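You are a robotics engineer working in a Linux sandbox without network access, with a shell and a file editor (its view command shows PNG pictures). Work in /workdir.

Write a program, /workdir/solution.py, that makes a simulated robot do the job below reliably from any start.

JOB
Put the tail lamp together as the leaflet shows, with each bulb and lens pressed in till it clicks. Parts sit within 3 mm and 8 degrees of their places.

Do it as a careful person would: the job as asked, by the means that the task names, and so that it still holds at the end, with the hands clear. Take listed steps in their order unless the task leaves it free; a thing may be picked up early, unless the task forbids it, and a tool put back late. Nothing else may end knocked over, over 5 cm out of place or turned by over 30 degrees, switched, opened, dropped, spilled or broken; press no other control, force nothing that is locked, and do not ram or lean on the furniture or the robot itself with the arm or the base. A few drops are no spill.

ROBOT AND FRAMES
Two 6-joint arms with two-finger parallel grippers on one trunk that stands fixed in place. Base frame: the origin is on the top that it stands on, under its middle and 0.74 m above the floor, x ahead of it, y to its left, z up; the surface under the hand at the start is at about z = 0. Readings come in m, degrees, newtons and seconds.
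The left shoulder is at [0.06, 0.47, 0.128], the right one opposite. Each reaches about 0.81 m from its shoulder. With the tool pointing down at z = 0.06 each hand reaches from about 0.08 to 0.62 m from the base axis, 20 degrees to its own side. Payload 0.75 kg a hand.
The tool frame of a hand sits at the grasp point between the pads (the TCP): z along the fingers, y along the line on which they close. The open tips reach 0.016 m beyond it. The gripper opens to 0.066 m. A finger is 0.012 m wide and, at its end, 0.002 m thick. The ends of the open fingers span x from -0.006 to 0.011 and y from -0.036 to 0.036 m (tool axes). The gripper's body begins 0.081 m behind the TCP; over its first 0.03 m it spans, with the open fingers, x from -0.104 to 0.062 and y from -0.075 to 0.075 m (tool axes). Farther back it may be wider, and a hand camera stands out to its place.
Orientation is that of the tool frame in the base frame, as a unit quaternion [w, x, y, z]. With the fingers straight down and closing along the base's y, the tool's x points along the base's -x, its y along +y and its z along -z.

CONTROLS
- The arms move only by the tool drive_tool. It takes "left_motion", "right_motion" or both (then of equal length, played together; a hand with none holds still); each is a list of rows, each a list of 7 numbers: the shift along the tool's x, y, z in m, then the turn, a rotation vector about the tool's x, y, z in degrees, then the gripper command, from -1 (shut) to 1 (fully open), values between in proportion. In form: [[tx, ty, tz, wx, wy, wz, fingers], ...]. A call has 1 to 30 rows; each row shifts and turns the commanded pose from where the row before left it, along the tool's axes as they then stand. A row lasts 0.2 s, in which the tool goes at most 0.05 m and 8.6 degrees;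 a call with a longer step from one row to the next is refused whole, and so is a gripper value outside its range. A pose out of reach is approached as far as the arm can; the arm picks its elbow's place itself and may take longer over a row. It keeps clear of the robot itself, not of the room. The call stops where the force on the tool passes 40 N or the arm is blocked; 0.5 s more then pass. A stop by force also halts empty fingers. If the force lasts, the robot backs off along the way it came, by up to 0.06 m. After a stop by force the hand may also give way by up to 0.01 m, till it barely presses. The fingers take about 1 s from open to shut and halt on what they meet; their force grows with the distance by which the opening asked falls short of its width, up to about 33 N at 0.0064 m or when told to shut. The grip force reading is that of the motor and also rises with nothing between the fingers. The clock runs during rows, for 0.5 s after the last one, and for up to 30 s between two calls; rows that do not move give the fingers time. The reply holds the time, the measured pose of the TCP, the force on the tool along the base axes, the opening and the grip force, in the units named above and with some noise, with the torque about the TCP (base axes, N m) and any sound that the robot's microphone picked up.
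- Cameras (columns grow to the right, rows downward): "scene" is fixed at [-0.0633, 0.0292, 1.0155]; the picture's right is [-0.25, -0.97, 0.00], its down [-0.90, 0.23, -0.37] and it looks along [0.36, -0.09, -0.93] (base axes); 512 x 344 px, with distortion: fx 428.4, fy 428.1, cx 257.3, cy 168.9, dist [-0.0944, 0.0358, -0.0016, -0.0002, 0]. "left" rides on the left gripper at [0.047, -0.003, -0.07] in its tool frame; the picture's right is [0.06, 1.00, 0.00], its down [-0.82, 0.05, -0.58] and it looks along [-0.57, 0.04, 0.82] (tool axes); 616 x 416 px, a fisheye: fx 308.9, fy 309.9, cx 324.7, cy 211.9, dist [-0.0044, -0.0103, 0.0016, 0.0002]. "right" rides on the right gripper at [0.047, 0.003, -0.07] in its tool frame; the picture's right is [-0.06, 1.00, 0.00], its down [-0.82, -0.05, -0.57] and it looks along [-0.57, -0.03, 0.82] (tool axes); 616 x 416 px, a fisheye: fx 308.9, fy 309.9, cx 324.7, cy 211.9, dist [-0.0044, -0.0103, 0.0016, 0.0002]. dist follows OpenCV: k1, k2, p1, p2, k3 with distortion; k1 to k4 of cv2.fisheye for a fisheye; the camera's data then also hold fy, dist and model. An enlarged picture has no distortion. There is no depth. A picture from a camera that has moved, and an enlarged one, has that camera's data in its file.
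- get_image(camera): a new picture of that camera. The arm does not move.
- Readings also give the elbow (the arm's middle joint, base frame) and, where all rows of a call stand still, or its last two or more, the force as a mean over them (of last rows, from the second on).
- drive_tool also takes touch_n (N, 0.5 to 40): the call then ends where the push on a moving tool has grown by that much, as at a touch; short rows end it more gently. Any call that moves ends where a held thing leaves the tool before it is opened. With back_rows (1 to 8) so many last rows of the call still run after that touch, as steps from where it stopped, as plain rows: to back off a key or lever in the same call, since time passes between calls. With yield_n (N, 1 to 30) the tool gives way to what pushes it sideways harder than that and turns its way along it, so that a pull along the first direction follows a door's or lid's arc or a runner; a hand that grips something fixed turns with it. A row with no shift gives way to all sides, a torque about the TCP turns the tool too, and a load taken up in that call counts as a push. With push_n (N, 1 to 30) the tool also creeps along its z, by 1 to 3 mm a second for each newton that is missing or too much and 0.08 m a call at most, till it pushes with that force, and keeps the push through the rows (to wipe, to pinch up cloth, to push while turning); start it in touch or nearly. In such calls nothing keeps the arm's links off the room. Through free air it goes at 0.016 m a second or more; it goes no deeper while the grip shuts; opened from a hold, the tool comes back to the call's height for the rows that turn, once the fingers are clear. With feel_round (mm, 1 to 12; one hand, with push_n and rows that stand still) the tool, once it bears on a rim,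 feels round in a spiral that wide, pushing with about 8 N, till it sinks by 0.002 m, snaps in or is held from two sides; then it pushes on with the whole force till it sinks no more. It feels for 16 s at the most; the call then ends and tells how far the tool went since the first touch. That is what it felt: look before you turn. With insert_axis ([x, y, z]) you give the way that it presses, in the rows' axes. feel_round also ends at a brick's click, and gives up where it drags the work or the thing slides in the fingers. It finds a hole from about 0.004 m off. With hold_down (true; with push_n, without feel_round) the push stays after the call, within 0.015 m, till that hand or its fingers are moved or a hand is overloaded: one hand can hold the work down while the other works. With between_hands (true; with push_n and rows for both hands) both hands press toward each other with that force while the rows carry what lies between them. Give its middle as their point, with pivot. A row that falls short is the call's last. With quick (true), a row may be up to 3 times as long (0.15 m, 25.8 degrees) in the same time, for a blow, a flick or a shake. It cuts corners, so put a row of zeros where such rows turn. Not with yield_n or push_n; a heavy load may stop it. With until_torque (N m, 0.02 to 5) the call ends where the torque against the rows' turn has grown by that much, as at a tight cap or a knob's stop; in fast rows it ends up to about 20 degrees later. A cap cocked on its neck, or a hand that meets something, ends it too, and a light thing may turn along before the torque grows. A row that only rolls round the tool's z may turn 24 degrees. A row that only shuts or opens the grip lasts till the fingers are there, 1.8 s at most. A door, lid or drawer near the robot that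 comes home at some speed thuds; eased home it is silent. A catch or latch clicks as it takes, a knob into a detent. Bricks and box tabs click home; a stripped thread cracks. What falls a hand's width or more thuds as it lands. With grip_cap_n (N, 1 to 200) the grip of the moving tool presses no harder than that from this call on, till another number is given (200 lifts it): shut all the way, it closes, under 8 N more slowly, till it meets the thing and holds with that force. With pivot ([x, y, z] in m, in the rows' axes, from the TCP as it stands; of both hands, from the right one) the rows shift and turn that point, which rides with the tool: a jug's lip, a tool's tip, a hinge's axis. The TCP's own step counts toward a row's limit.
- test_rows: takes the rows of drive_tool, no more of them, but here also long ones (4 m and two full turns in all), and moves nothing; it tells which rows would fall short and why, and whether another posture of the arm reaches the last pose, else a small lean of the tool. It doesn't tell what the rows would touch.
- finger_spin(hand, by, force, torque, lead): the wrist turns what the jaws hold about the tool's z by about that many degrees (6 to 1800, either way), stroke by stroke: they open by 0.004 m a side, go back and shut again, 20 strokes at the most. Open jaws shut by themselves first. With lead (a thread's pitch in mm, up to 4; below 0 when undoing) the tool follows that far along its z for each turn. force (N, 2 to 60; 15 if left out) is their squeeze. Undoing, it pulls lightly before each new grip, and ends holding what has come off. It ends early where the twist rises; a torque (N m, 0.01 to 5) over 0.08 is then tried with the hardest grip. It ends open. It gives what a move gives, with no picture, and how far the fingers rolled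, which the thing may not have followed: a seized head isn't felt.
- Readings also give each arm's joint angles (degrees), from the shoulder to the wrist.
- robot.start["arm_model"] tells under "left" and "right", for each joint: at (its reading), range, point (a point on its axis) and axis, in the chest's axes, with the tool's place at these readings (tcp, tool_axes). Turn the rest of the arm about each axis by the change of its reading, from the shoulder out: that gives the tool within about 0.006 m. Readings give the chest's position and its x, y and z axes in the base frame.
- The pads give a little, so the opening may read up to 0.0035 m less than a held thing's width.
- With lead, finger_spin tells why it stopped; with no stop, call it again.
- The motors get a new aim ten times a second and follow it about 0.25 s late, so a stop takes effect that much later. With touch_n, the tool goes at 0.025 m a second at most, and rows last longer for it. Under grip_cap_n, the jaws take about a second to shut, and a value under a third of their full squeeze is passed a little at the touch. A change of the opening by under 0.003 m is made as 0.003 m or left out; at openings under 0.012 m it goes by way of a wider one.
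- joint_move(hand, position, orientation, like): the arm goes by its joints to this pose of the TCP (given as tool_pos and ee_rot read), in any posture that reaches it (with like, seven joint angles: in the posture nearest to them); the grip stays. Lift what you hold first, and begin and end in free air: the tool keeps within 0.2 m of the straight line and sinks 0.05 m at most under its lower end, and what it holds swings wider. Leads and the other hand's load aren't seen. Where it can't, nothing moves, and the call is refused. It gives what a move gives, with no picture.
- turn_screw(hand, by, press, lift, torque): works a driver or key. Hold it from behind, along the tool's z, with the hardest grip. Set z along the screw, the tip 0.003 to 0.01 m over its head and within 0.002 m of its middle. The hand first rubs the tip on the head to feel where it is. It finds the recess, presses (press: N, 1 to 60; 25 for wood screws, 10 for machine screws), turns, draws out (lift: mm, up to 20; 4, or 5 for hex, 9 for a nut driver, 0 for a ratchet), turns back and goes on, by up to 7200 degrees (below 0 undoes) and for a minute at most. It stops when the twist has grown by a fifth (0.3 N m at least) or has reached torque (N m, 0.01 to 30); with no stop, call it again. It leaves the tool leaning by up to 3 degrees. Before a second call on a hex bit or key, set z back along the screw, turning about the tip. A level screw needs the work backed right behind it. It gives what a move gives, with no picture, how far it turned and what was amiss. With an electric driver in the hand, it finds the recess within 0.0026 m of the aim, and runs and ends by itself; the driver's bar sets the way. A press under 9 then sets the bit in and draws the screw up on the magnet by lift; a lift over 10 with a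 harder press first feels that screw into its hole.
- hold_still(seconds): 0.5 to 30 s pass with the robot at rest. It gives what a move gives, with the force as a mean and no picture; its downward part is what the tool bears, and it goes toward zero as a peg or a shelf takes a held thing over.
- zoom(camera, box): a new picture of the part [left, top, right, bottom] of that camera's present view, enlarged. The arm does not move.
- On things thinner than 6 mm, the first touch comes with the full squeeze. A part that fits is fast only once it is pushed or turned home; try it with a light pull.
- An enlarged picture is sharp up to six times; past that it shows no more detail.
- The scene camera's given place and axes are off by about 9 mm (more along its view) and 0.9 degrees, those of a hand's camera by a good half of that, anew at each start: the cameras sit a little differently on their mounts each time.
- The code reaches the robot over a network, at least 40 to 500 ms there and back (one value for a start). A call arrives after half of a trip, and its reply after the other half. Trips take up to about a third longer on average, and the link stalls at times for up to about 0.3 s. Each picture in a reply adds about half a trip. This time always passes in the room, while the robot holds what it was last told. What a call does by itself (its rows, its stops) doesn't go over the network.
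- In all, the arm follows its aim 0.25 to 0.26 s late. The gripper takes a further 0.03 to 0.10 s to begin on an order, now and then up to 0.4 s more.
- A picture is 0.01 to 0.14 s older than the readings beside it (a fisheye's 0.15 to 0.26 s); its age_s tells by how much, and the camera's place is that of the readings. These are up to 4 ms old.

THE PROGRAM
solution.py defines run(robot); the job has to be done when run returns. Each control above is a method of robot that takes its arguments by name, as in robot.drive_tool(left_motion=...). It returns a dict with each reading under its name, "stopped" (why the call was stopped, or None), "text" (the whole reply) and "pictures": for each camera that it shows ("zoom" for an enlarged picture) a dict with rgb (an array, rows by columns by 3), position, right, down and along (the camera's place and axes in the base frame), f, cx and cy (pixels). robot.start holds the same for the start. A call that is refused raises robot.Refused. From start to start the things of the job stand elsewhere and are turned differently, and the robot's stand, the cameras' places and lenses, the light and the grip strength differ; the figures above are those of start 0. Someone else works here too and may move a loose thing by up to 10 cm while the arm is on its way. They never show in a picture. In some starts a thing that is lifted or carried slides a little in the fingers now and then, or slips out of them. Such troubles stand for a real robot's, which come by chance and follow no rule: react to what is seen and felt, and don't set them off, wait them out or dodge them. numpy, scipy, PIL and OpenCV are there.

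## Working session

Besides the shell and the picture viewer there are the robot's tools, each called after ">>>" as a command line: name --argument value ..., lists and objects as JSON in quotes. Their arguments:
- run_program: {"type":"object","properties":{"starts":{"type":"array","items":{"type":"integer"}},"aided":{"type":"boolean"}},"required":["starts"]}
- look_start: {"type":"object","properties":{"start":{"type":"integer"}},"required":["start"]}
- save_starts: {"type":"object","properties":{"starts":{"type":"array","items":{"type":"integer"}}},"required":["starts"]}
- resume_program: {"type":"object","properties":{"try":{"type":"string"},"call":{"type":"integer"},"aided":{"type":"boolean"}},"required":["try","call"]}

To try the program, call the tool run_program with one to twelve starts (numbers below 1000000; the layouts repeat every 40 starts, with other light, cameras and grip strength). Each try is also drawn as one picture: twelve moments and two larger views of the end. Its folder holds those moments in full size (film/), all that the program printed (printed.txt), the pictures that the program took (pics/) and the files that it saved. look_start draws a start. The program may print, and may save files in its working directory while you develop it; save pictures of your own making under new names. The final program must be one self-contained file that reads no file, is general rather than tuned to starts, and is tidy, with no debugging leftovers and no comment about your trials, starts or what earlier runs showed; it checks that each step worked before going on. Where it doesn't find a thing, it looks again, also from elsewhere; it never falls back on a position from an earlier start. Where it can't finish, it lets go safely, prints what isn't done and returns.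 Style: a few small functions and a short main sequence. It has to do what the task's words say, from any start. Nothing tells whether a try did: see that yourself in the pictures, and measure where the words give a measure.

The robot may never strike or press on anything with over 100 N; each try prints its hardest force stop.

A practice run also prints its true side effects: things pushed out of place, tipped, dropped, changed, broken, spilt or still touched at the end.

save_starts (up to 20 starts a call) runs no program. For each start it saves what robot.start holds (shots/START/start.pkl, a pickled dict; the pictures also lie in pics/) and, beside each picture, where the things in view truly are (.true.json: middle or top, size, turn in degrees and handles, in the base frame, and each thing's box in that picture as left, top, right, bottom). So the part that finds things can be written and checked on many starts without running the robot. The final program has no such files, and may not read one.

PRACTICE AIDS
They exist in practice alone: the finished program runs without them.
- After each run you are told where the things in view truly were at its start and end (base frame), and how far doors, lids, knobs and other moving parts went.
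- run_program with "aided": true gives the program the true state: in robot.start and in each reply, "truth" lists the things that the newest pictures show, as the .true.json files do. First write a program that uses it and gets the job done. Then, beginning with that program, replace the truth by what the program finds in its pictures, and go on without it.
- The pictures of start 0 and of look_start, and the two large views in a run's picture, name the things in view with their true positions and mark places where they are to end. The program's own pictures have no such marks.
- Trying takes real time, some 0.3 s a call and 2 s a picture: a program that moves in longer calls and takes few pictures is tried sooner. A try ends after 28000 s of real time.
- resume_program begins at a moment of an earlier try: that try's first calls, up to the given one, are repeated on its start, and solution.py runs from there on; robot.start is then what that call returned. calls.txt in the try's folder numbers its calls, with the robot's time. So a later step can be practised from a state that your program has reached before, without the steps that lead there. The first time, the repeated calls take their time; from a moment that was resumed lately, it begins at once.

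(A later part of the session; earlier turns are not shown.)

```bash
cd /workdir && cat src/e_bench.py src/f_find.py
```

```text
# ---------------------------------------------------------------- the bench: what is where, and ways round it

def clearance(bodies, obstacles, least=30):
    """How near the bodies come to the obstacles, if nearer than least."""
    edges = np.vstack([apply(pose, np.vstack([shape.corners, shape.points])) for shape, pose in bodies])
    corners = np.vstack([apply(pose, shape.corners) for shape, pose in obstacles])
    for points, (shape, pose) in (*product([edges], obstacles), *product([corners], bodies)):
        near = apply(inv(pose), points[norm(points - apply(pose, shape.middle), axis=1) < shape.radius + least])
        if len(near):
            least = shape.distance(near).min(initial=least)
    return least


class Bench:
    def __init__(self, robot):
        self.link = Link(robot)
        self.arms = self.link.arms
        self.scene = View(robot.start['pictures']['scene'], given_pose(robot.start['pictures']['scene']))
        self.things = {}                                     # name: (shape, pose)
        self.handled, self.fitted = set(), set()             # the names of the parts that were gripped, and that are in
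        self.random = np.random.default_rng(0)

    @property
    def housing(self):
        return self.things['housing'][1]

    def pose(self, part):
        return self.bodies_by_name()[part.name][1]

    def middle(self, part):
        return apply(self.pose(part), part.shape.middle)

    def put(self, part, pose):
        self.things[part.name] = part.shape, pose

    def seats(self, part, height):
        """The two poses in which a part fits its place, with its foot at this height."""
        return self.housing @ shift(0, part.y, height) @ turn('z', (0, 180))

    def home(self, part):
        return min(self.seats(part, part.seat), key=lambda seat: norm(seat - self.pose(part)))

    def other(self, arm):
        return self.arms[arm is self.arms[0]]

    def bodies_by_name(self):
        return self.things | {arm.load.part.name: (arm.load.part.shape, arm.tool @ arm.load.pose) for arm in self.arms if arm.load}

    def bodies(self, *but):
        """All things, held or not, but for those named."""
        return [body for name, body in self.bodies_by_name().items() if name not in but]

    def look(self, arm, point, radius):
        """An enlarged view of what lies within radius of a point, by an arm's camera or, with no arm, the scene's."""
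        name = arm.name if arm else 'scene'
        whole = View(self.link.start['pictures'][name], arm.tool @ arm.mount) if arm else self.scene
        half = np.clip(radius * whole.scale(point), 35, whole.size.min() / 2)
        middle = np.clip(whole.project(point), half, whole.size - half)
        box = np.r_[middle - half, middle + half].round().astype(int).tolist()
        return View(self.link.call('zoom', camera=name, box=box)['pictures']['zoom'], whole.pose, self.screens(arm))

    def screens(self, arm):
        """The bodies of the arms that may hide things from an arm's camera, or from the scene's."""
        bodies = [body for other in self.arms if other is not arm for body in other.bodies(other.q)]
        return bodies + ([(Shape(fingers(arm.gap), 99), arm.tool)] if arm else [])

    def obstacles(self, arm):
        other = self.other(arm)
        return [(ROOM, np.eye(4)), *other.bodies(other.q), *self.bodies(arm.load and arm.load.part.name)]

    def room_for(self, arm, path):
        """The least clearance of an arm and its load along a path; none at all if that is out of reach."""
        if not all(arm.reaches(q) for q in path):
            return -np.inf
        bodies = [body for q in path for body in arm.bodies(q)]
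        bodies += [(arm.load.part.shape, shift(z=z) @ arm.fk(q) @ arm.load.pose) for q in path if arm.load for z in (0, -SLIDE / 2)]
        return clearance(bodies, self.obstacles(arm))

    def travel(self, arm, goal):
        """Takes the arm through free air to these joint angles, by way of another posture if need be."""
        first, arm.zero, arm.bias = 20 * arm.adrift, arm.usual_zero, 0
        if arm.adrift or arm.tool[2, 3] > 150:
            arm.anchor()

        def room(path):
            poses = [arm.fk(q) for q in path]
            low = min(apply(tool, (0, 0, TIP))[2] for tool in poses) - min(60, arm.tool[2, 3] - 22, arm.fk(goal)[2, 3] - 22)
            return self.room_for(arm, path) if low > 0 else -np.inf

        def leg(start, end):
            return list(np.linspace(start, end, int(abs(end - start)[:5].sum() / 3 + abs(end - start)[5] / 8) + 2)[1:])

        start = np.clip(arm.q, LOW + arm.zero + 0.1, HIGH + arm.zero - 0.1)
        margin = min(12, max(0, room([goal]) - 2), self.room_for(arm, [start]) - 2)
        for attempt in range(first, 250):
            spread = min(1, attempt / 60) * np.array([25, 20, 25, 30, 30, 80])
            via = start + (goal - start) * self.random.uniform(0, 1, 6) + self.random.normal(0, spread) - spread * [0, 0.4, 0.4, 0, 0, 0]
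            stops = [via, via, goal] if attempt else [goal]
            if room(stops[:1]) > margin and room(leg(start, stops[0])) > margin and room(leg(stops[0], goal)) > margin:
                return arm.follow(stops)
        raise Trouble('found no free way')

    def park(self, arm):
        if abs(arm.q - PARK).max() > 5:
            self.travel(arm, PARK)

    def vantage(self, arm, point, distance, cost, spare=45, others=()):
        """Moves the arm's camera to a free view of a point: the one whose line of sight and posture cost least."""
        yaw, lean, side, farther = np.array(list(product(range(0, 360, 15), range(-60, 61, 10), (-20, 0, 20), (1, 1.3, 1.7)))).T
        tools = turn('z', yaw) @ turn('x', side) @ turn('y', lean) @ DOWN
        ways = tools[:, :3, :3] @ unit(apply(arm.mount, (0, -27, 100)) - arm.mount[:3, 3])
        eyes = point - ways * distance * farther[:, None]
        postures = arm.ik(shift(*(eyes - tools[:, :3, :3] @ arm.mount[:3, 3]).T) @ tools)
        costs = abs(side) / 4 + 40 * farther + abs(postures - arm.q).max(1) / 20
        costs = {n: costs[n] + cost(ways[n], q) for n, q in enumerate(postures) if arm.reaches(q, 1.5) and ways[n, 2] < -0.3}

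        def is_free(n):
            q, hidden = postures[n], cast(self.obstacles(arm), eyes[n], ways[n][None])[0] < distance * farther[n] - spare
            return not hidden and arm.fk(q)[2, 3] > 60 and clearance(arm.bodies(q), [*self.obstacles(arm), *others]) > 16

        for _ in range(3):
            with suppress(Trouble, StopIteration):
                best = next(filter(is_free, sorted(costs, key=lambda n: costs[n] + arm.dread(postures[n]))))
                del costs[best]
                return self.travel(arm, postures[best])
        raise Trouble('found no free view')


# ---------------------------------------------------------------- finding things

LEVEL = np.array([10, 10, 1, 0.4, 0.4, 6])                   # the slack of a thing that stands on the table
LOOSE = np.array([15, 15, 15, 3, 3, 5])                      # the same, seen by a camera whose pose is in doubt
FREE = np.array([5, 5, 5, 15, 15, 8])                        # that of a thing that may lie at any slant


def turned(pose, yaws):
    return [shift(*pose[:3, 3]) @ turn('z', yaw) @ frame(pose[:3, :3]) for yaw in yaws]


def levelled(pose):
    return shift(*pose[:2, 3]) @ turn('z', heading(pose[:, 0]))


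def best_fit(views, shape, guesses, slack, others=(), reaches=(6, 4, 2.5, 1.2, 0.6), **options):
    """The best fit from several guesses, each tried with a long and a short first reach."""
    return max((fit(views, shape, guess, slack, others, reaches[first:], **options) for guess in guesses for first in (0, 2)[:len(reaches) // 2]),
               key=lambda f: f.quality)


def unless_beaten(usual, unusual, margin):
    return unusual if unusual.quality > usual.quality + margin else usual


def find_fixture(view, shape, guess, span, yaws, slack, cell, others=()):
    best = search(view, shape, turned(guess, yaws), span, cell)[0]
    return Fit(fit([view], shape, best.pose, slack, others, np.array([2.5, 1.5, 0.8, 0.4]) * cell).pose, best.quality)


def calibrate_mount(bench, arm):
    """Finds where the camera really sits by looking at the open fingers."""
    view, shape = bench.look(arm, apply(arm.tool, (0, 0, 10)), 46), Shape(fingers(WIDEST), 1.5)
    view.pose, view.arms, camera = arm.mount, (), arm.mount
    guesses = [camera @ shift(x, 0, z) @ inv(camera) for x in (-3, 3) for z in (-12, 0, 12)]
    found = best_fit([view], shape, guesses, np.array([3, 3, 8, 0.3, 0.3, 0.3]), axes=camera)
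    arm.mount = inv(found.pose) @ camera
    log('mount', arm.name, found.quality, untwist(inv(camera) @ arm.mount))


def calibrate_joints(bench, sightings, mounts):
    """Finds the joints' zeros and the housing's pose that agree best with how the hands' cameras saw the housing."""
    def errors(x):
        housing = shift(*x[24:26]) @ turn('z', x[26])
        misses = [untwist(inv(housing) @ arm.fk(read + x[k:k + 6]) @ twist(x[k + 6:k + 12]) @ mounts[k // 12] @ seen)
                  / (0.5, 0.5, 0.5, 0.2, 0.2, 0.2) for arm, read, seen in sightings for k in [12 * bench.arms.index(arm)]]
        return np.r_[np.ravel(misses), x[:24] / np.tile([2] * 6 + [0.4] * 6, 2)]

    x = least_squares(errors, np.r_[np.zeros(24), bench.housing[:2, 3], heading(bench.housing[:, 0])], loss='soft_l1').x
    for arm, mount, own in zip(bench.arms, mounts, x[:24].reshape(2, 12)):
        arm.zero, arm.usual_zero, arm.mount = own[:6], own[:6], twist(own[6:]) @ mount
    bench.things['housing'] = HOUSING, shift(*x[24:26]) @ turn('z', x[26])
    log('calibrated', x, np.sqrt((errors(x)[:-24].reshape(-1, 6) ** 2).mean(0)))


def calibrate(bench):
    """Each hand looks at the housing from several sides."""
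    sightings, mounts = [], [arm.mount for arm in bench.arms]
    for arm in bench.arms:
        for yaw, lean, y, distance in ((0, 0, 40, 260), (-90, -25, 40, 200), (90, -30, 20, 220), (180, 25, 60, 190), (-90, 40, -30, 190)):
            point, wanted = apply(bench.housing, (0, y * arm.side, 25)), turn('z', yaw * arm.side) @ turn('y', lean) @ DOWN
            bench.vantage(arm, point, distance, lambda way, q: norm(untwist(inv(wanted) @ arm.fk(q))[3:]))
            view = bench.look(arm, point, 130)
            found = find_fixture(view, HOUSING, bench.housing, 60, range(-9, 10, 3), LOOSE, 2.5)
            log('housing', arm.name, found.quality, untwist(inv(bench.housing) @ found.pose), view=view, pose=found.pose)
            if found.quality > 0.5:
                sightings.append((arm, arm.read, inv(view.pose) @ found.pose))
                calibrate_joints(bench, sightings, mounts)
        bench.park(arm)


def true_up(bench, arm, view):
    """Corrects an arm's pose, and that of a view by its camera, by where the view shows the housing; tells if it does."""
    def housing_near(*offsets):
        return best_fit([view], HOUSING, [shift(*view.pose[:3, :2] @ off) @ bench.housing for off in offsets], np.repeat((1.5, 0.5), 3),
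                        bench.bodies('housing'), (4, 2.5, 2.5, 1.2, 0.6), axes=shift(*apply(view.pose, (0, 0, 80))))

    found = unless_beaten(housing_near((0, 0)), housing_near((4, 0), (-4, 0), (0, 4), (0, -4)), 0.06)
    log('trued', found.quality, untwist(inv(bench.housing) @ found.pose), view=view, pose=found.pose)
    if found.quality > 0.5:
        arm.zero = arm.ik(bench.housing @ inv(found.pose) @ arm.tool) - arm.read
        view.pose, view.arms = arm.tool @ arm.mount, bench.screens(arm)
    return found.quality > 0.5


def rib_bonus(views, part, pose):
    """Above zero if ribs show along the x of a lens's top in this pose, below zero if the top is seen without them."""
    half, view = part.shape.corners.max(0), max(views, key=lambda view: unit(view.eye - pose[:3, 3]) @ pose[:3, 2])
    if not part.is_lens or angle(view.eye - apply(pose, (0, 0, half[2])), pose[:3, 2]) > 60:
        return 0
    top = np.stack(np.broadcast_arrays(np.arange(-18, 19), np.arange(6 - half[1], half[1] - 6, 0.5)[:, None], half[2]), -1)
    tones, level = view.tones(view.project(apply(pose, top)), max(0.7, 0.4 * view.scale(pose[:3, 3])))
    contrast = np.percentile(abs(np.median(np.gradient(tones[..., 0], axis=0) / level, axis=1)), 70)
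    return np.interp(contrast, (0.005, 0.04), (-0.1, 0.1))


def spot(bench, view, part, point, span, lie):
    """The places within span of a point where the view shows a part like this one that lies so, the likeliest first."""
    yaws = np.arange(0, part.period if abs(lie[2, 2]) > 0.99 else 360, 15 if part.is_bulb else 7.5)
    poses = shift(*point[:2]) @ turn('z', yaws) @ lie
    others = [body for name, body in bench.things.items()
              if name not in (part.name, 'housing', 'rack') and (name not in bench.fitted or body[0] is part.shape)]
    places, white = [], np.median(view.rgb[::8, ::8], (0, 1))
    for pose, quality in search(view, part.shape, poses, span, 1.3 if part.is_bulb else 2):
        middle = apply(pose, part.shape.middle)
        inside = middle + (apply(pose, part.shape.points) - middle) * 0.7
        rgb = (view.rgb[tuple(np.clip(view.project(inside), 0, view.size - 1).astype(int).T[::-1])] + 5) / white
        tints = -np.diff(rgb) / rgb.sum(1, keepdims=True)
        tint = np.median(tints[tints.sum(1) >= np.median(tints.sum(1))], 0)
        sight = view.eye, unit(middle - view.eye)[None]
        if np.isinf(cast(others, *sight)[0][0]):
            likelihood = 1 if cast([bench.things['housing']], *sight)[1][0] in ('table', 'wood') else 0.75
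            places.append(Fit(pose, quality * likelihood * (1 - 0.5 * min(1, (norm(tint - part.tint) / 0.3) ** 2))))
    return sorted(places, key=lambda f: -f.quality)


def overlook(bench, part, point, lies):
    """Looks down on a point with a hand's camera; gives the arm, and the likeliest poses of a part near there."""
    arm = bench.arms[int(point[1] < 0)]
    bench.park(bench.other(arm))
    bench.vantage(arm, point, 200, lambda way, q: angle(way, (0, 0, -1)))
    view = bench.look(arm, point, 160)
    places = [place for lie in lies for place in spot(bench, view, part, point, 120, lie)[:2] if place.quality > 0.3]
    if len(lies) > 1:
        places = [Fit(found.pose, 0.8 * found.quality + 0.2 * place.quality) for place in places
                  for found in [best_fit([view], part.shape, [place.pose], FREE, bench.bodies(part.name))]]
    places.sort(key=lambda f: -f.quality)
    log('spot', part.name, len(lies), [(round(float(f.quality), 2), round(norm(apply(f.pose, part.shape.middle) - point))) for f in places[:5]], view=view, places=[tuple(f) for f in places])
    if not places or places[0].quality < 0.5:
        raise Trouble(f'the {part.name} is not here')
    return arm, [place.pose for place in places[:5 if len(lies) > 1 else 1]]


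def examine(bench, part, views, poses, fallen):
    """The pose of a part that agrees best with close views of it."""
    others, sight = bench.bodies(part.name), unit(apply(poses[0], part.shape.middle) - views[0].eye)
    if part.is_bulb:
        poses = poses + [pose @ shift(z=part.grip) @ turn('y', 180) @ shift(z=-part.grip) for pose in poses[:2]]
    if fallen or part.is_bulb:
        poses = [shift(*sight / sight[2] * rise) @ pose for pose in poses for rise in ((-8, 0, 8) if fallen else (0, 10))]
    slack = FREE if fallen or part.is_bulb else LEVEL
    fits = [best_fit(views, part.shape, [pose], slack, others, play=2) for pose in poses]
    found = max(fits, key=lambda f: f.quality + max(rib_bonus(views, part, f.pose @ turn('z', yaw)) for yaw in (0, 90)))
    yaws = range(0, 180, 20) if part.is_bulb else range(0, 180, part.period)
    fits = [best_fit(views, part.shape, [found.pose @ turn('z', yaw)], slack, others, (4, 2.5, 1.2, 0.6), play=2) for yaw in yaws]
    return max(fits, key=lambda f: f.quality + rib_bonus(views, part, f.pose))


def inspect(bench, part, point, fallen):
    """Looks for a part near a point, and finds how it lies; gives the views that show it."""
    for _ in range(2):
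        arm, poses = overlook(bench, part, point, [part.resting(), *(part.tumbles() if fallen else ())])
        before, point = point, apply(poses[0], part.shape.middle)
        if norm((point - before)[:2]) < 40:
            break
    views, known = [bench.look(arm, point, part.shape.radius + 20)], bench.pose(part)
    if fallen or part.is_bulb:
        sight, length = unit(point - views[0].eye), poses[0][:3, 2] * part.is_bulb
        bench.put(part, poses[0])
        bench.vantage(arm, point, 140 + part.shape.radius, lambda way, q: abs(angle(way, sight) - 40) + 30 * abs(way @ length), part.shape.radius)
        views.append(bench.look(arm, point, part.shape.radius + 20))
    found = examine(bench, part, views, poses, fallen)
    ribs = rib_bonus(views, part, found.pose)
    log('examined', part.name, found.quality, ribs, apply(found.pose, part.shape.middle), found.pose[2, :3], views=views, pose=found.pose, poses=poses, fallen=fallen)
    is_rack = clearance([(part.shape, found.pose)], [bench.things['rack']]) < -3
    if found.quality < (0.72 if fallen or part.is_bulb else 0.8) or ribs < 0 or is_rack:
        bench.put(part, known)
        raise Trouble(f'this is not the {part.name}')
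    bench.put(part, found.pose)
    return views


def scan(bench):
    """Enlarged views of the whole table by the scene's camera, each with its middle."""
    for arm in bench.arms:
        bench.park(arm)
    return [(bench.look(None, point, 230), point) for point in np.array(list(product((100, 400), (-340, 0, 340), [0])))]


def sightings(bench, part, tiles):
    return sorted((place for view, point in tiles for place in spot(bench, view, part, point, 190, part.resting())),
                  key=lambda f: -f.quality)


def places_to_look(bench, part):
    """Where a part was last seen, then where the scene's camera shows its like, then the housing and all the table."""
    yield bench.middle(part)
    yield from (apply(place.pose, part.shape.middle) for place in sightings(bench, part, scan(bench))[:3])
    yield from (apply(bench.housing, (0, y, 25)) for y in (70, -70))
    yield from np.array(list(product((280, 100, 450), (400, -400, 200, -200, 0), [10])))


def find(bench, part):
    """Finds a part. One that was never gripped is looked for everywhere as it rests before it is as it may have fallen."""
    for ways in [(False, True)] if part.name in bench.handled else [(False,), (True,)]:
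        for point in places_to_look(bench, part):
            for fallen in ways:
                with suppress(Trouble):
                    return inspect(bench, part, point, fallen)
    raise Trouble('did not find the ' + part.name)


def unfold(bench):
    """Takes both arms up and out of the scene camera's view."""
    for arm in bench.arms:
        arm.anchor()
        arm.follow([np.r_[arm.q[0], PARK[1:5], arm.q[5]], PARK])
        calibrate_mount(bench, arm)


def find_fixtures(bench):
    """Finds the housing, the leaflet with the wall behind it and the rack, and the errors of the arms and cameras."""
    for arm in bench.arms:
        bench.park(arm)
    view = bench.look(None, np.array((280, 0, 0)), 300)
    seen = levelled(find_fixture(view, HOUSING, shift(280), 150, range(-21, 22, 3), LEVEL, 2).pose)
    view = bench.look(None, apply(seen, (200, 0, 0)), 400)
    leaflet = levelled(find_fixture(view, LEAFLET, seen @ shift(240), 200, range(-24, 25, 3), LEVEL, 4).pose)
    bench.things = {'housing': (HOUSING, seen), 'leaflet': (LEAFLET, leaflet @ shift(-30)), 'wall': (WALL, shift(leaflet[0, 3] + 70))}
    calibrate(bench)
    bench.scene.pose = bench.housing @ inv(seen) @ bench.scene.pose
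    for name, shape, guess, point, span in (('leaflet', LEAFLET, bench.housing @ inv(seen) @ leaflet, (-96, 0, 0), 24),
                                            ('rack', RACK, bench.housing @ shift(-90, 250), (0, 0, 20), 100)):
        bench.vantage(bench.arms[0], apply(guess, point), 330, lambda way, q: angle(way, (0.6, 0, -1)), 100)
        view = bench.look(bench.arms[0], apply(guess, point), 260)
        found = find_fixture(view, shape, guess, span, range(-9, 10, 3), LEVEL, 3)
        log('fixture', name, found.quality, untwist(inv(guess) @ found.pose), found.pose[:2, 3], view=view, pose=found.pose)
        bench.things[name] = shape, levelled(found.pose)
    bench.things['wall'] = WALL, shift(bench.things['leaflet'][1][0, 3] + 90)


def find_parts(bench):
    """Finds where the parts lie; of two that are alike, the one farther left is for the left place."""
    tiles = scan(bench)
    for part in sorted(PARTS, key=lambda part: -part.shape.radius):
        bench.put(part, sightings(bench, part, tiles)[0].pose)
    log('scanned', views=[view for view, _ in tiles])
    for part in sorted(PARTS, key=lambda part: bench.middle(part)[1]):
        with suppress(Trouble):
            find(bench, part)
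    for left, right in (PARTS[2:4], PARTS[5:7]):
        if bench.middle(left)[1] < bench.middle(right)[1]:
            bench.things[left.name], bench.things[right.name] = bench.things[right.name], bench.things[left.name]
    log('surveyed')
```

```bash
cd /workdir && cat src/g_plan.py
```

```text
# ---------------------------------------------------------------- choosing grasps

PAD, BACK = 2.1, 50                                          # the fingertips' middle along the tool's x; the run-up to a grasp
Grip = namedtuple('Grip', 'holds costs width gap')           # tool poses on a part, the width they pinch, the opening before
Carry = namedtuple('Carry', 'cost arm hold grip goal is_seat')


def clears_table(tools, gap):
    return (tools[..., 2, :3] @ hand_shape(gap).corners.T).min(-1) + tools[..., 2, 3] > 1


def pinches(pose, across, width, gap, bites, cost=0, side=0, yaw=0, slide=0):
    """Holds that close along the y of across, at any lean, and that tilt, turn and slide off it by up to so much."""
    steps, up = np.linspace(-1, 1, 7), (pose @ across)[2]
    leans = 5 * (round(heading(up[[2, 0]]) / 5) + np.arange(-13, 14))
    askew = np.unique([(side * u, yaw * v, slide * w) for u in steps for v in steps for w in steps[::3] if u * u + v * v <= 1], axis=0)
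    side, yaw, slide, lean, flip, bite = np.array([(*a, *b) for a in askew for b in product(leans, (0, 180), bites)]).T
    holds = (across @ shift(slide) @ turn('x', side) @ turn('z', yaw) @ turn('y', lean) @ turn('z', flip)
             @ DOWN @ shift(-PAD, 0, bite - TIP))
    costs = cost + np.hypot(side, yaw) / 2 + abs(slide) / 8 + 8 * (1 - bite / bites[0])
    keep = np.union1d(np.flatnonzero(clears_table(pose @ holds, gap)), [0])
    return Grip(holds[keep], costs[keep], width, gap)


def grips(part, pose):
    """The ways to hold a part that lies so: first the plain one, then makeshifts that only serve to shift it."""
    width, bites = part.width, part.bites
    if part.is_bulb:
        up, length = turn('z', heading(pose[2])) @ turn('y', 90), round(2 * part.shape.middle[2])
        yield pinches(pose, shift(z=part.grip) @ up, width, width + 12, bites, side=21)
        yield pinches(pose, shift(z=part.grip) @ up, width, width + 6, bites, 6, side=33, yaw=18)
        yield pinches(pose, shift(z=length / 2) @ up @ turn('z', 90), length, length + 10, bites, 10, side=9, yaw=12)
        return
    across = shift(z=part.grip) @ turn('z', 90)
    yield pinches(pose, across, width, min(WIDEST, width + 14), bites)
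    if part.shape is INDICATOR_LENS:
        yield pinches(pose, shift(z=part.grip), width - 2, WIDEST, bites, 2, side=18, yaw=18)
    yield pinches(pose, across, width, WIDEST, bites, 2, side=15, yaw=18, slide=part.shape.corners[:, 1].max() - 18)
    if part.shape is not REFLECTOR:
        yield pinches(pose, shift(*part.shape.middle) @ turn('x', 90), 2 * part.shape.middle[2], WIDEST, bites, 10)
    elif pose[2, 2] > 0:
        yield from (pinches(pose, shift(0, y, 24.5), 2, 14, (2,), 10, yaw=9, slide=8) for y in (-47, 47))


def strain(arm, tools, gap):
    """How awkward it is to come to, and to lift from, each of these tool poses; infinite where that cannot be done."""
    q = arm.ik(np.stack([tools @ shift(z=-BACK), tools, shift(z=BACK + SLIDE + 6) @ tools]))
    spare = np.minimum(q - arm.zero - LOW, HIGH - q + arm.zero).min(0)
    cost = 10 * (np.maximum(0, 1 - spare / (4, 10, 25, 20, 30, 25)) ** 2).sum(-1) + 20 * (1 + tools[..., 2, 2]) + arm.dread(q[1])
    return np.where((spare > 0.6).all(-1) & (np.ptp(q, axis=0) < 60).all(-1) & clears_table(tools, gap), cost, np.inf)


def crowding(bench, arm, part, tool, gap):
    """What it costs that other things lie near the hand on its way to and from a tool pose."""
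    path = arm.ik(np.array([tool @ shift(z=-BACK), tool @ shift(z=-BACK / 3), tool, shift(z=BACK / 2) @ tool]))
    obstacles = [(ROOM, np.eye(4)), *bench.bodies(part.name)]
    room = clearance([body for q in path for body in arm.bodies(q, gap)], obstacles, 6)
    return 6 - room if room > 0.9 else 150 - 40 * room if room > -2 else np.inf


def effort(bench, part, poses, grip):
    """The cost, for each arm, of each hold on the part in these poses; only the 300 likeliest are tried."""
    tools = poses[..., None, :, :] @ grip.holds
    rough = np.array([strain(arm, tools, grip.gap) for arm in bench.arms])
    costs = np.full(rough.shape, np.inf)
    for index in zip(*np.unravel_index(np.argsort(rough + grip.costs, None)[:min(300, np.isfinite(rough).sum())], rough.shape)):
        costs[index] = rough[index] + crowding(bench, bench.arms[index[0]], part, tools[index[1:]], grip.gap)
    return costs


def least(costs):
    return np.unravel_index(costs.argmin(), costs.shape)


def best_holds(grip, costs, count):
    best = np.argsort(costs.min(0))[:min(count, max(1, np.isfinite(costs).any(0).sum()))]
    return grip._replace(holds=grip.holds[best], costs=grip.costs[best]), costs[:, best]


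def free_spots(bench, part):
    """Places on the table with room for a part, the nearest to the housing first."""
    disc = Shape([('free', block(part.shape.radius, part.shape.radius, 0, 20, 0.6 * part.shape.radius))], 8)
    spots = [shift(x, y) for x in range(110, 480, 35) for y in range(-385, 386, 35)]
    spots = [spot for spot in spots if clearance([(disc, spot)], bench.bodies(part.name)) > 22]
    return np.array(sorted(spots, key=lambda spot: norm((spot - bench.housing)[:2, 3] * (1, 0.5)))[:50])


def lay_downs(part, pose):
    """The poses in which a part that lay so may be put down, each with its cost. One that is upside down first goes on its end."""
    if part.is_bulb:
        return [(part.resting(90 - heading(pose[2]) + change), abs(change) / 5) for change in (0, -20, 20, -40, 40)]
    end = 75 if part.shape is REFLECTOR else 90
    return [(part.resting(), 0)] + [(part.lying(turn('x', tilt)), 300) for tilt in (-end, end) if pose[2, 2] < 0.8]


def relays(bench, part, pose, grip, costs):
    """Carries from a pose to a free spot, each with the cost of getting the part from there to its seat added."""
    spots, seats = free_spots(bench, part), bench.seats(part, part.release)
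    for lie, extra in lay_downs(part, pose):
        poses = (spots[:, None] @ turn('z', range(0, 360, 24)) @ lie).reshape(-1, 4, 4)
        goals = shift(z=0.5 + min(extra, 8) / 2) @ poses
        onward = next(grips(part, lie))
        onward, onward_costs = best_holds(onward, onward.costs + effort(bench, part, seats, onward).min(1), 30)
        detour = sum(norm((poses - end)[:, None, :2, 3], axis=2) for end in (pose, seats[0])) / 150
        there = costs[:, None] + detour + np.array([strain(arm, goals[:, None] @ grip.holds, grip.gap) for arm in bench.arms])
        away = onward_costs[:, None] + np.array([strain(arm, poses[:, None] @ onward.holds, onward.gap) for arm in bench.arms])
        hopeless = 200 + norm((poses - seats[0])[:, :2, 3], axis=1)
        for n in np.argsort(there.min((0, 2)) + np.minimum(away.min((0, 2)), hopeless))[:25]:
            (a, g), (b, h) = least(there[:, n]), least(away[:, n])
            rest = min(hopeless[n], away[b, n, h] + crowding(bench, bench.arms[b], part, poses[n] @ onward.holds[h], onward.gap))
            cost = there[a, n, g] + crowding(bench, bench.arms[a], part, goals[n] @ grip.holds[g], grip.gap) + rest
            yield Carry(cost + extra, bench.arms[a], grip.holds[g], grip, goals[n], False)


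def plan(bench, part, patience):
    """The best carry for a part: straight to its seat if that costs less than patience, else maybe to a free spot."""
    pose, seats, ways = bench.pose(part), bench.seats(part, part.release), grips(part, bench.pose(part))
    grip = next(ways)
    costs = grip.costs + effort(bench, part, pose, grip)
    direct = costs[:, None] + effort(bench, part, seats, grip._replace(costs=costs.min(0)))
    hand, way, hold = least(direct)
    tumbled = not part.is_bulb and pose[2, 2] < 0.8
    carries = [Carry(np.inf if tumbled else direct.min(), bench.arms[hand], grip.holds[hold], grip, seats[way], True)]
    if carries[0].cost > patience:
        makeshifts = [(other, other.costs + effort(bench, part, pose, other)) for other in (ways if costs.min() > 20 else ())]
        grip, costs = min([(grip, costs), *makeshifts], key=lambda pair: pair[1].min())
        carries += relays(bench, part, pose, *best_holds(grip, costs, 200 if tumbled else 60))
    carry = min(carries, key=lambda c: c.cost)
    if np.isinf(carry.cost):
        raise Trouble('found no way to take hold of the ' + part.name)
    return carry
```

```bash
cd /workdir && cat src/h_work.py src/z_log.py
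```

```text
# ---------------------------------------------------------------- handling the parts

Load = namedtuple('Load', 'part pose source')                # what a hand holds, its pose on the tool, and the carry back


def holds_on(arm):
    return -5 < arm.gap - arm.load.source.grip.width < 6


def check_hold(arm):
    if not holds_on(arm):
        raise Trouble('the fingers do not hold the ' + arm.load.part.name)


def let_go(bench, arm):
    """Opens the fingers and draws them back; on a bulb they open only a little, lest they wedge in the reflector."""
    part, grip = arm.load.part, arm.load.source.grip
    bench.put(part, bench.pose(part))
    arm.grip(grip.width + 4.5 if part.is_bulb else grip.gap)
    arm.load = None
    arm.glide(arm.tool @ shift(z=-BACK))


def take(bench, part, carry, views):
    """Looks at the part once more from close by, grasps it and lifts it."""
    arm, before = carry.arm, bench.pose(part)
    bench.park(bench.other(arm))
    bench.travel(arm, arm.ik(before @ carry.hold @ shift(z=-BACK)))
    arm.grip(carry.grip.gap)
    view = bench.look(arm, bench.middle(part), part.shape.radius + 20)
    slack = np.array([3, 3, 1.5, 4, 4, 3] if part.is_bulb else [3, 3, 1, 0.5, 0.5, 2])
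    alone = best_fit([view], part.shape, [before], slack, bench.bodies(part.name))
    found = fit([view, *views], part.shape, alone.pose, slack, bench.bodies(part.name), (3, 1.5, 0.7), play=1.5)
    log('pregrasp', part.name, alone.quality, found.quality, untwist(inv(before) @ found.pose), views=[view], pose=found.pose)
    if alone.quality < 0.65:
        raise Trouble(f'the {part.name} is not where it was')
    bench.put(part, found.pose)
    tool = shift(*apply(found.pose, (0, 0, part.grip)) - apply(before, (0, 0, part.grip))) @ before @ carry.hold
    back, run_up = -tool[:3, 2], min(carry.grip.width / 2, 25) + 10
    bench.handled.add(part.name)
    arm.settle(shift(*back * run_up) @ tool, 1.5, back * 8)
    arm.settle(tool, 1, back * run_up, 3)
    arm.grip(0, grip_cap_n=part.squeeze)
    hold = inv(found.pose) @ arm.tool
    arm.load = Load(part, shift(y=hold[:3, 1] @ (hold - carry.hold)[:3, 3]) @ inv(hold), carry._replace(goal=found.pose))
    log('gripped', part.name, arm.gap, arm.reply[arm.name + '_finger_force'], untwist(inv(tool) @ arm.tool))
    if not holds_on(arm):
        let_go(bench, arm)
        raise Trouble('the fingers missed the ' + part.name)
    arm.glide(shift(z=BACK) @ arm.tool)
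    check_hold(arm)


def set_down(bench, carry):
    """Lays the held part down gently, however it may have slid in the fingers."""
    arm, tool, corners = carry.arm, carry.goal @ carry.hold, carry.arm.load.part.shape.corners
    tool = shift(z=max(0, apply(carry.goal, corners)[:, 2].min() - apply(tool @ arm.load.pose, corners)[:, 2].min())) @ tool
    bench.park(bench.other(arm))
    bench.travel(arm, arm.ik(shift(z=BACK) @ tool))
    arm.lower(tool, 28)
    let_go(bench, arm)


def watch(bench, arm, goal):
    """Brings the other hand's camera to see the held part go to its goal, over a corner; gives the arms that see it."""
    part, tool = arm.load.part, goal @ inv(arm.load.pose)
    point = apply(goal, (0, 0, part.entry + 4 - part.release))
    own = unit(point - (arm.tool @ arm.mount)[:3, 3])
    later = [body for pose in (tool, tool @ shift(z=-BACK)) for body in arm.bodies(arm.ik(pose), WIDEST)]

    def cost(way, _):
        squareness = abs(np.cos(np.radians(2 * heading(way @ goal[:3, :3]))))
        return abs(angle(way, (0, 0, -1)) - 55) + abs(angle(way, own) - 90) / 2 + 30 * squareness ** 2

    with suppress(Trouble):
        bench.vantage(bench.other(arm), point, 120 + part.shape.radius, cost, 8 if part.is_bulb else part.shape.radius, later)
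        return [arm, bench.other(arm)]
    return [arm]


def wedge_roll(view, pose):
    """How far an amber bulb is turned about its axis from this pose, by how its wedge's faces and wires lie across a view."""
    across = np.arange(-75, 76) / 10
    strip = apply(pose @ turn('z', heading(apply(inv(pose), view.eye))), grid(0, across, np.arange(3.5, 7.6, 0.25)))
    profile = view.tones(view.project(strip), 0.7)[0].mean(1)[12:-12]

    def misfit(roll):
        seen = cast([(AMBER_WEDGE, pose @ turn('z', roll))], view.eye, unit(strip.mean(1) - view.eye))[1]
        zones = [seen == name for name in ('face', 'side', 'wire')] + [(seen == 'table') & (across * s > 0) for s in (-1, 1)]
        shifted = sliding_window_view(gaussian_filter1d(np.float32(zones), 3).T, len(profile), 0).swapaxes(1, 2)
        return norm(shifted @ np.linalg.pinv(shifted) @ profile - profile, axis=(1, 2)).min() * (1 + (roll / 60) ** 2)

    return min(np.arange(-39, 40, 1.5), key=misfit)


def measure(bench, arm, lookers):
    """Finds anew how the part sits in the hand, as the cameras of these arms see it against the housing.

    It may well have slid, and a bulb may have rolled; that it has tilted is believed only if that looks clearly better.
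    A lens hides the housing from the hand that holds it.
    """
    part = arm.load.part
    check_hold(arm)
    views = [bench.look(looker, apply(bench.pose(part), (0, 0, 5)), part.shape.radius + 50) for looker in lookers]
    trued = [(looker is not arm or not part.is_lens) and true_up(bench, looker, view) for looker, view in zip(lookers, views)]

    def part_near(guesses, slack, reaches=(4, 2.5, 1.2, 0.6)):
        return best_fit(views if trued[0] or not trued[-1] else views[::-1], part.shape, guesses, np.array(slack),
                        bench.bodies(part.name), reaches, play=0.3 if all(trued) else 0.8)

    pose, slack = bench.pose(part), (1, 1, 2, 2, 2, 4) if part.shape is STOP_BULB else (1, 1, 2, 0.05, 0.05, 0.05)
    found = part_near(shift(z=range(5, -21, -5)) @ pose, slack)
    if part.shape is STOP_BULB:
        found = unless_beaten(found, part_near(found.pose @ turn('z', (-35, -22, -11, 11, 22, 35)), slack, (2.5, 1.2, 0.6)), 0.03)
    tilted = part_near([found.pose, pose], (3, 3, 3, 6, 6, 5), (6, 4, 2.5, 1.2, 0.6))
    log('knocked', found.quality, tilted.quality)
    pose, quality = unless_beaten(found, tilted, 0.08)
    if part.shape is AMBER_BULB and pose[2, 3] > part.entry and len(views) > 1:
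        pose = pose @ turn('z', wedge_roll(views[1], pose))
    log('measured', part.name, quality, untwist(inv(bench.pose(part)) @ pose), untwist(inv(bench.housing) @ pose), views=views, pose=pose)
    if quality < 0.55:
        raise Trouble(f'could not see how the {part.name} sits in the hand')
    arm.load = arm.load._replace(pose=inv(arm.tool) @ pose)
    return pose


def line_up(bench, arm, goal, height, lookers, tolerance):
    """Brings the held part to a height over its goal, correcting by what the cameras see."""
    part = arm.load.part
    above = shift(z=height - part.release) @ goal
    for _ in range(4):
        path = arm.ik(np.array([above, goal]) @ inv(arm.load.pose))
        if not all(arm.reaches(q) and clearance(arm.bodies(q), bench.obstacles(arm)) > -3 for q in path):
            raise Trouble(f'the {part.name} sits too far askew in the hand')
        arm.settle(above @ inv(arm.load.pose), 0.7 * tolerance)
        miss = untwist(inv(above) @ measure(bench, arm, lookers))
        if norm(miss[:2]) < tolerance and norm(miss[3:]) < (5 if part.is_bulb else 2):
            return


def is_in(bench, part, pose, height):
    """Whether a part in this pose is in its place, with no corner of its foot higher than this."""
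    miss = untwist(inv(bench.home(part) @ shift(z=part.grip / 2)) @ pose @ shift(z=part.grip / 2))
    foot = apply(pose, part.shape.corners[part.shape.corners[:, 2] == 0])
    return foot[:, 2].max() < height and norm(miss[:2]) < 3.5 and norm(miss[3:6 - part.is_bulb]) < (12 if part.is_bulb else 5)


def insert(bench, part, carry):
    """Lowers the held part into its place, and lets go only when it is seen to be in."""
    arm = carry.arm
    bench.travel(arm, arm.ik(shift(z=part.hover + SLIDE - part.release) @ carry.goal @ carry.hold))
    check_hold(arm)
    lookers = watch(bench, arm, carry.goal)
    measure(bench, arm, lookers)
    line_up(bench, arm, carry.goal, part.hover, lookers, 2)
    for x, y, roll in ((0, 0, 0), (0, 0, 0), (1, 0, 4), (-1, 0, -4), (0, 1, -8), (0, -1, 8)):
        goal = shift(x, y) @ carry.goal @ turn('z', roll * part.is_bulb)
        line_up(bench, arm, goal, part.entry + 4, lookers, 0.9)
        bench.link.snaps = 0
        arm.glide(shift(z=-1) @ goal @ inv(arm.load.pose), 3, 2)
        log('lowered', arm.reply[arm.name + '_force'], (bench.pose(part) - carry.goal)[:3, 3])
        went_down = bench.pose(part)[2, 3] < part.release + 4
        if is_in(bench, part, measure(bench, arm, lookers), part.release + 3.5) and went_down or bench.link.snaps:
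            return let_go(bench, arm)
        arm.glide(shift(z=part.entry + 4 - bench.pose(part)[2, 3]) @ arm.tool)
    raise Trouble(f'the {part.name} did not go in')


def check_place(bench, part, arm):
    bench.put(part, bench.home(part))
    view = bench.look(arm, bench.middle(part), part.shape.radius + 50)
    true_up(bench, arm, view)
    found = best_fit([view], part.shape, [bench.pose(part)], np.array([1, 1, 2, 2, 2, 2]), bench.bodies(part.name))
    log('in place', part.name, found.quality, untwist(inv(bench.pose(part)) @ found.pose), views=[view], pose=found.pose)
    if found.quality < (0.72 if part.shape is REFLECTOR else 0.58) or not is_in(bench, part, found.pose, part.seat + 4.5):
        raise Trouble(f'the {part.name} is not in its place')


def press(bench, part):
    """Presses on top of a part with the fingertips, harder and harder, till it snaps in. The reflector only lies in its place."""
    gap, top = 7 if part.is_bulb else 30, shift(z=part.shape.corners[:, 2].max() - part.is_bulb)
    tools = bench.seats(part, part.seat + 1)[0] @ top @ turn('z', range(0, 360, 15)) @ DOWN @ shift(-PAD, 0, -TIP)
    hand, way = least(np.array([strain(arm, tools, gap) + [crowding(bench, arm, part, tool, gap) for tool in tools] for arm in bench.arms]))
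    arm, tool = bench.arms[hand], tools[way]
    bench.park(bench.other(arm))
    bench.travel(arm, arm.ik(shift(z=25) @ tool))
    check_place(bench, part, arm)
    if part.shape is REFLECTOR or bench.link.snaps:
        return
    arm.grip(gap, grip_cap_n=200)
    arm.settle(shift(z=5) @ tool)
    with suppress(Trouble):
        for push in range(4, 33, 4):
            arm.glide(shift(z=-3) @ tool, 3, push)
            log('press', push, arm.reply[arm.name + '_force'], untwist(inv(tool) @ arm.tool)[:3], bench.link.snaps)
            if bench.link.snaps:
                break
    arm.opening = 45
    arm.glide(shift(z=30) @ tool)
    if not bench.link.snaps:
        raise Trouble(f'the {part.name} did not snap in')


def free_hands(bench):
    """Raises and opens both hands; what one still holds is first laid on a free spot."""
    for arm in sorted(bench.arms, key=lambda arm: bool(arm.load)):
        if arm.load and arm.gap < 1.5 and not holds_on(arm):
            bench.put(arm.load.part, shift(z=15 - bench.middle(arm.load.part)[2]) @ bench.pose(arm.load.part))
            arm.load = None
        if arm.tool[2, 3] < 110:
            arm.glide(shift(z=40) @ arm.tool)
        if arm.load:
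            part, _, source = arm.load
            grip = source.grip._replace(holds=source.hold[None], costs=np.zeros(1))
            costs = np.array([[0 if each is arm else np.inf] for each in bench.arms])
            set_down(bench, min(source._replace(cost=1000), *relays(bench, part, source.goal, grip, costs), key=lambda c: c.cost))
        if arm.opening < WIDEST:
            arm.grip(WIDEST)


def advance(bench, part, patience):
    """Brings a part to its place and presses it in, or else lays it on a free spot from which that is easier."""
    free_hands(bench)
    views = find(bench, part)
    if not is_in(bench, part, bench.pose(part), part.seat + 4.5):
        carry = plan(bench, part, patience)
        log('plan', part.name, carry.arm.name, carry.is_seat, carry.cost, carry.grip.width, round(angle((bench.pose(part) @ carry.hold)[:3, 2], (0, 0, -1))), round(angle((carry.goal @ carry.hold)[:3, 2], (0, 0, -1))), carry.goal[:3, 3])
        take(bench, part, carry, views)
        if not carry.is_seat:
            return set_down(bench, carry)
        insert(bench, part, carry)
    press(bench, part)
    bench.link.snaps = 0
    bench.fitted.add(part.name)


def install(bench, part):
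    """Fits a part; after a mishap, begins anew."""
    for attempt in range(12):
        try:
            advance(bench, part, 30 + 15 * attempt)
        except Trouble as trouble:
            log('TROUBLE', part.name, trouble)
        if part.name in bench.fitted:
            return
    raise Trouble(f'could not put the {part.name} in')


def retire(bench):
    """Leaves both hands empty and clear of the work."""
    free_hands(bench)
    for arm in bench.arms:
        bench.park(arm)


def run(robot):
    robot = Spy(robot)
    bench = Bench(robot)
    try:
        for step in (unfold, find_fixtures, find_parts):
            persist(step, bench)
        for part in PARTS:
            install(bench, part)
    except Trouble as trouble:
        print(f'Not done: {", ".join(part.name for part in PARTS if part.name not in bench.fitted)} ({trouble}).')
    with suppress(Trouble):
        persist(retire, bench)


import pickle
np.set_printoptions(precision=1,suppress=True,linewidth=200)
LOG=[];BENCH=[];CLOCK=[None];TEXT=open('log.txt','w');PK=open('log.pkl','wb')
def log(*a,view=None,views=None,show=False,**k):
    t=CLOCK[0].time if CLOCK[0] else 0
    a=tuple(str(x) if isinstance(x,Exception) else x for x in a)
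    if a[0]=='tint': return
    if a[0]=='moved': pickle.dump(dict(tag=a,line=f'{CLOCK[0].calls} moved',views=[],**k),PK); return
    line=f'{CLOCK[0].calls if CLOCK[0] else 0} {t:.0f}s '+' '.join(str(round(x,2)) if isinstance(x,float) else str(x) for x in a)
    if a[0] in('measured','in place','examined') and CLOCK[0].truth:
        c=apply(k['pose'],[p for p in PARTS if p.name==a[1]][0].shape.middle); T=[t for t in CLOCK[0].truth if a[1].replace('left ','').replace('right ','') in t['name']]
        if T: t=min(T,key=lambda t:norm(np.array(t['centre'])*1000-c)); line+=f" TRUE {(np.array(t['centre'])*1000).round()} {t['yaw']} {t['tilt']} {t['foot_top_z']}"
    TEXT.write(line+'\n'); TEXT.flush()
    if show: print(line)
    LOG.append(dict(tag=a,line=line,views=[(v.call,v.pose.copy()) for v in (views or ([view] if view else []))],arms=[(a.q,a.gap) for a in BENCH[0].arms] if BENCH else None,zeros=[a.zero for a in BENCH[0].arms] if BENCH else None,mounts=[a.mount for a in BENCH[0].arms] if BENCH else None,things={n:b[1] for n,b in BENCH[0].bodies_by_name().items()} if BENCH else None,true=CLOCK[0].truth if CLOCK[0] else None,**k))
    pickle.dump(LOG[-1],PK); PK.flush()
class Spy:
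    def __init__(s,robot): s.r=robot; s.start=robot.start; s.Refused=robot.Refused; s.calls=0; s.time=0; s.truth={}; CLOCK[0]=s; s.see(robot.start)
    def see(s,r):
        s.time=r.get('time_s',s.time)
        if r.get('truth'): s.truth=r['truth']
    def __getattr__(s,n):
        def f(**k):
            r=getattr(s.r,n)(**k); s.calls+=1; s.see(r)
            for p in r.get('pictures',{}).values(): p['call']=s.calls
            x=[l for l in r['text'].split('\n') if not l.startswith(('left_','right_','chest','time_s','right joints','left joints','head pan'))]
            if x and n not in('zoom','get_image','test_rows'): log('told',n,x)
            return r
        return f
_init=View.__init__
def _vinit(self,picture,pose,arms=()): _init(self,picture,pose,arms); self.call=picture.get('call',0)
View.__init__=_vinit
_binit=Bench.__init__
def _bi(self,robot): _binit(self,robot); BENCH[:]=[self]
Bench.__init__=_bi
_run=run
def run(robot):
    import traceback
    try: _run(robot)
    except Exception as e: TEXT.write(traceback.format_exc()); TEXT.flush(); print('CRASH',repr(e)[:100])
```

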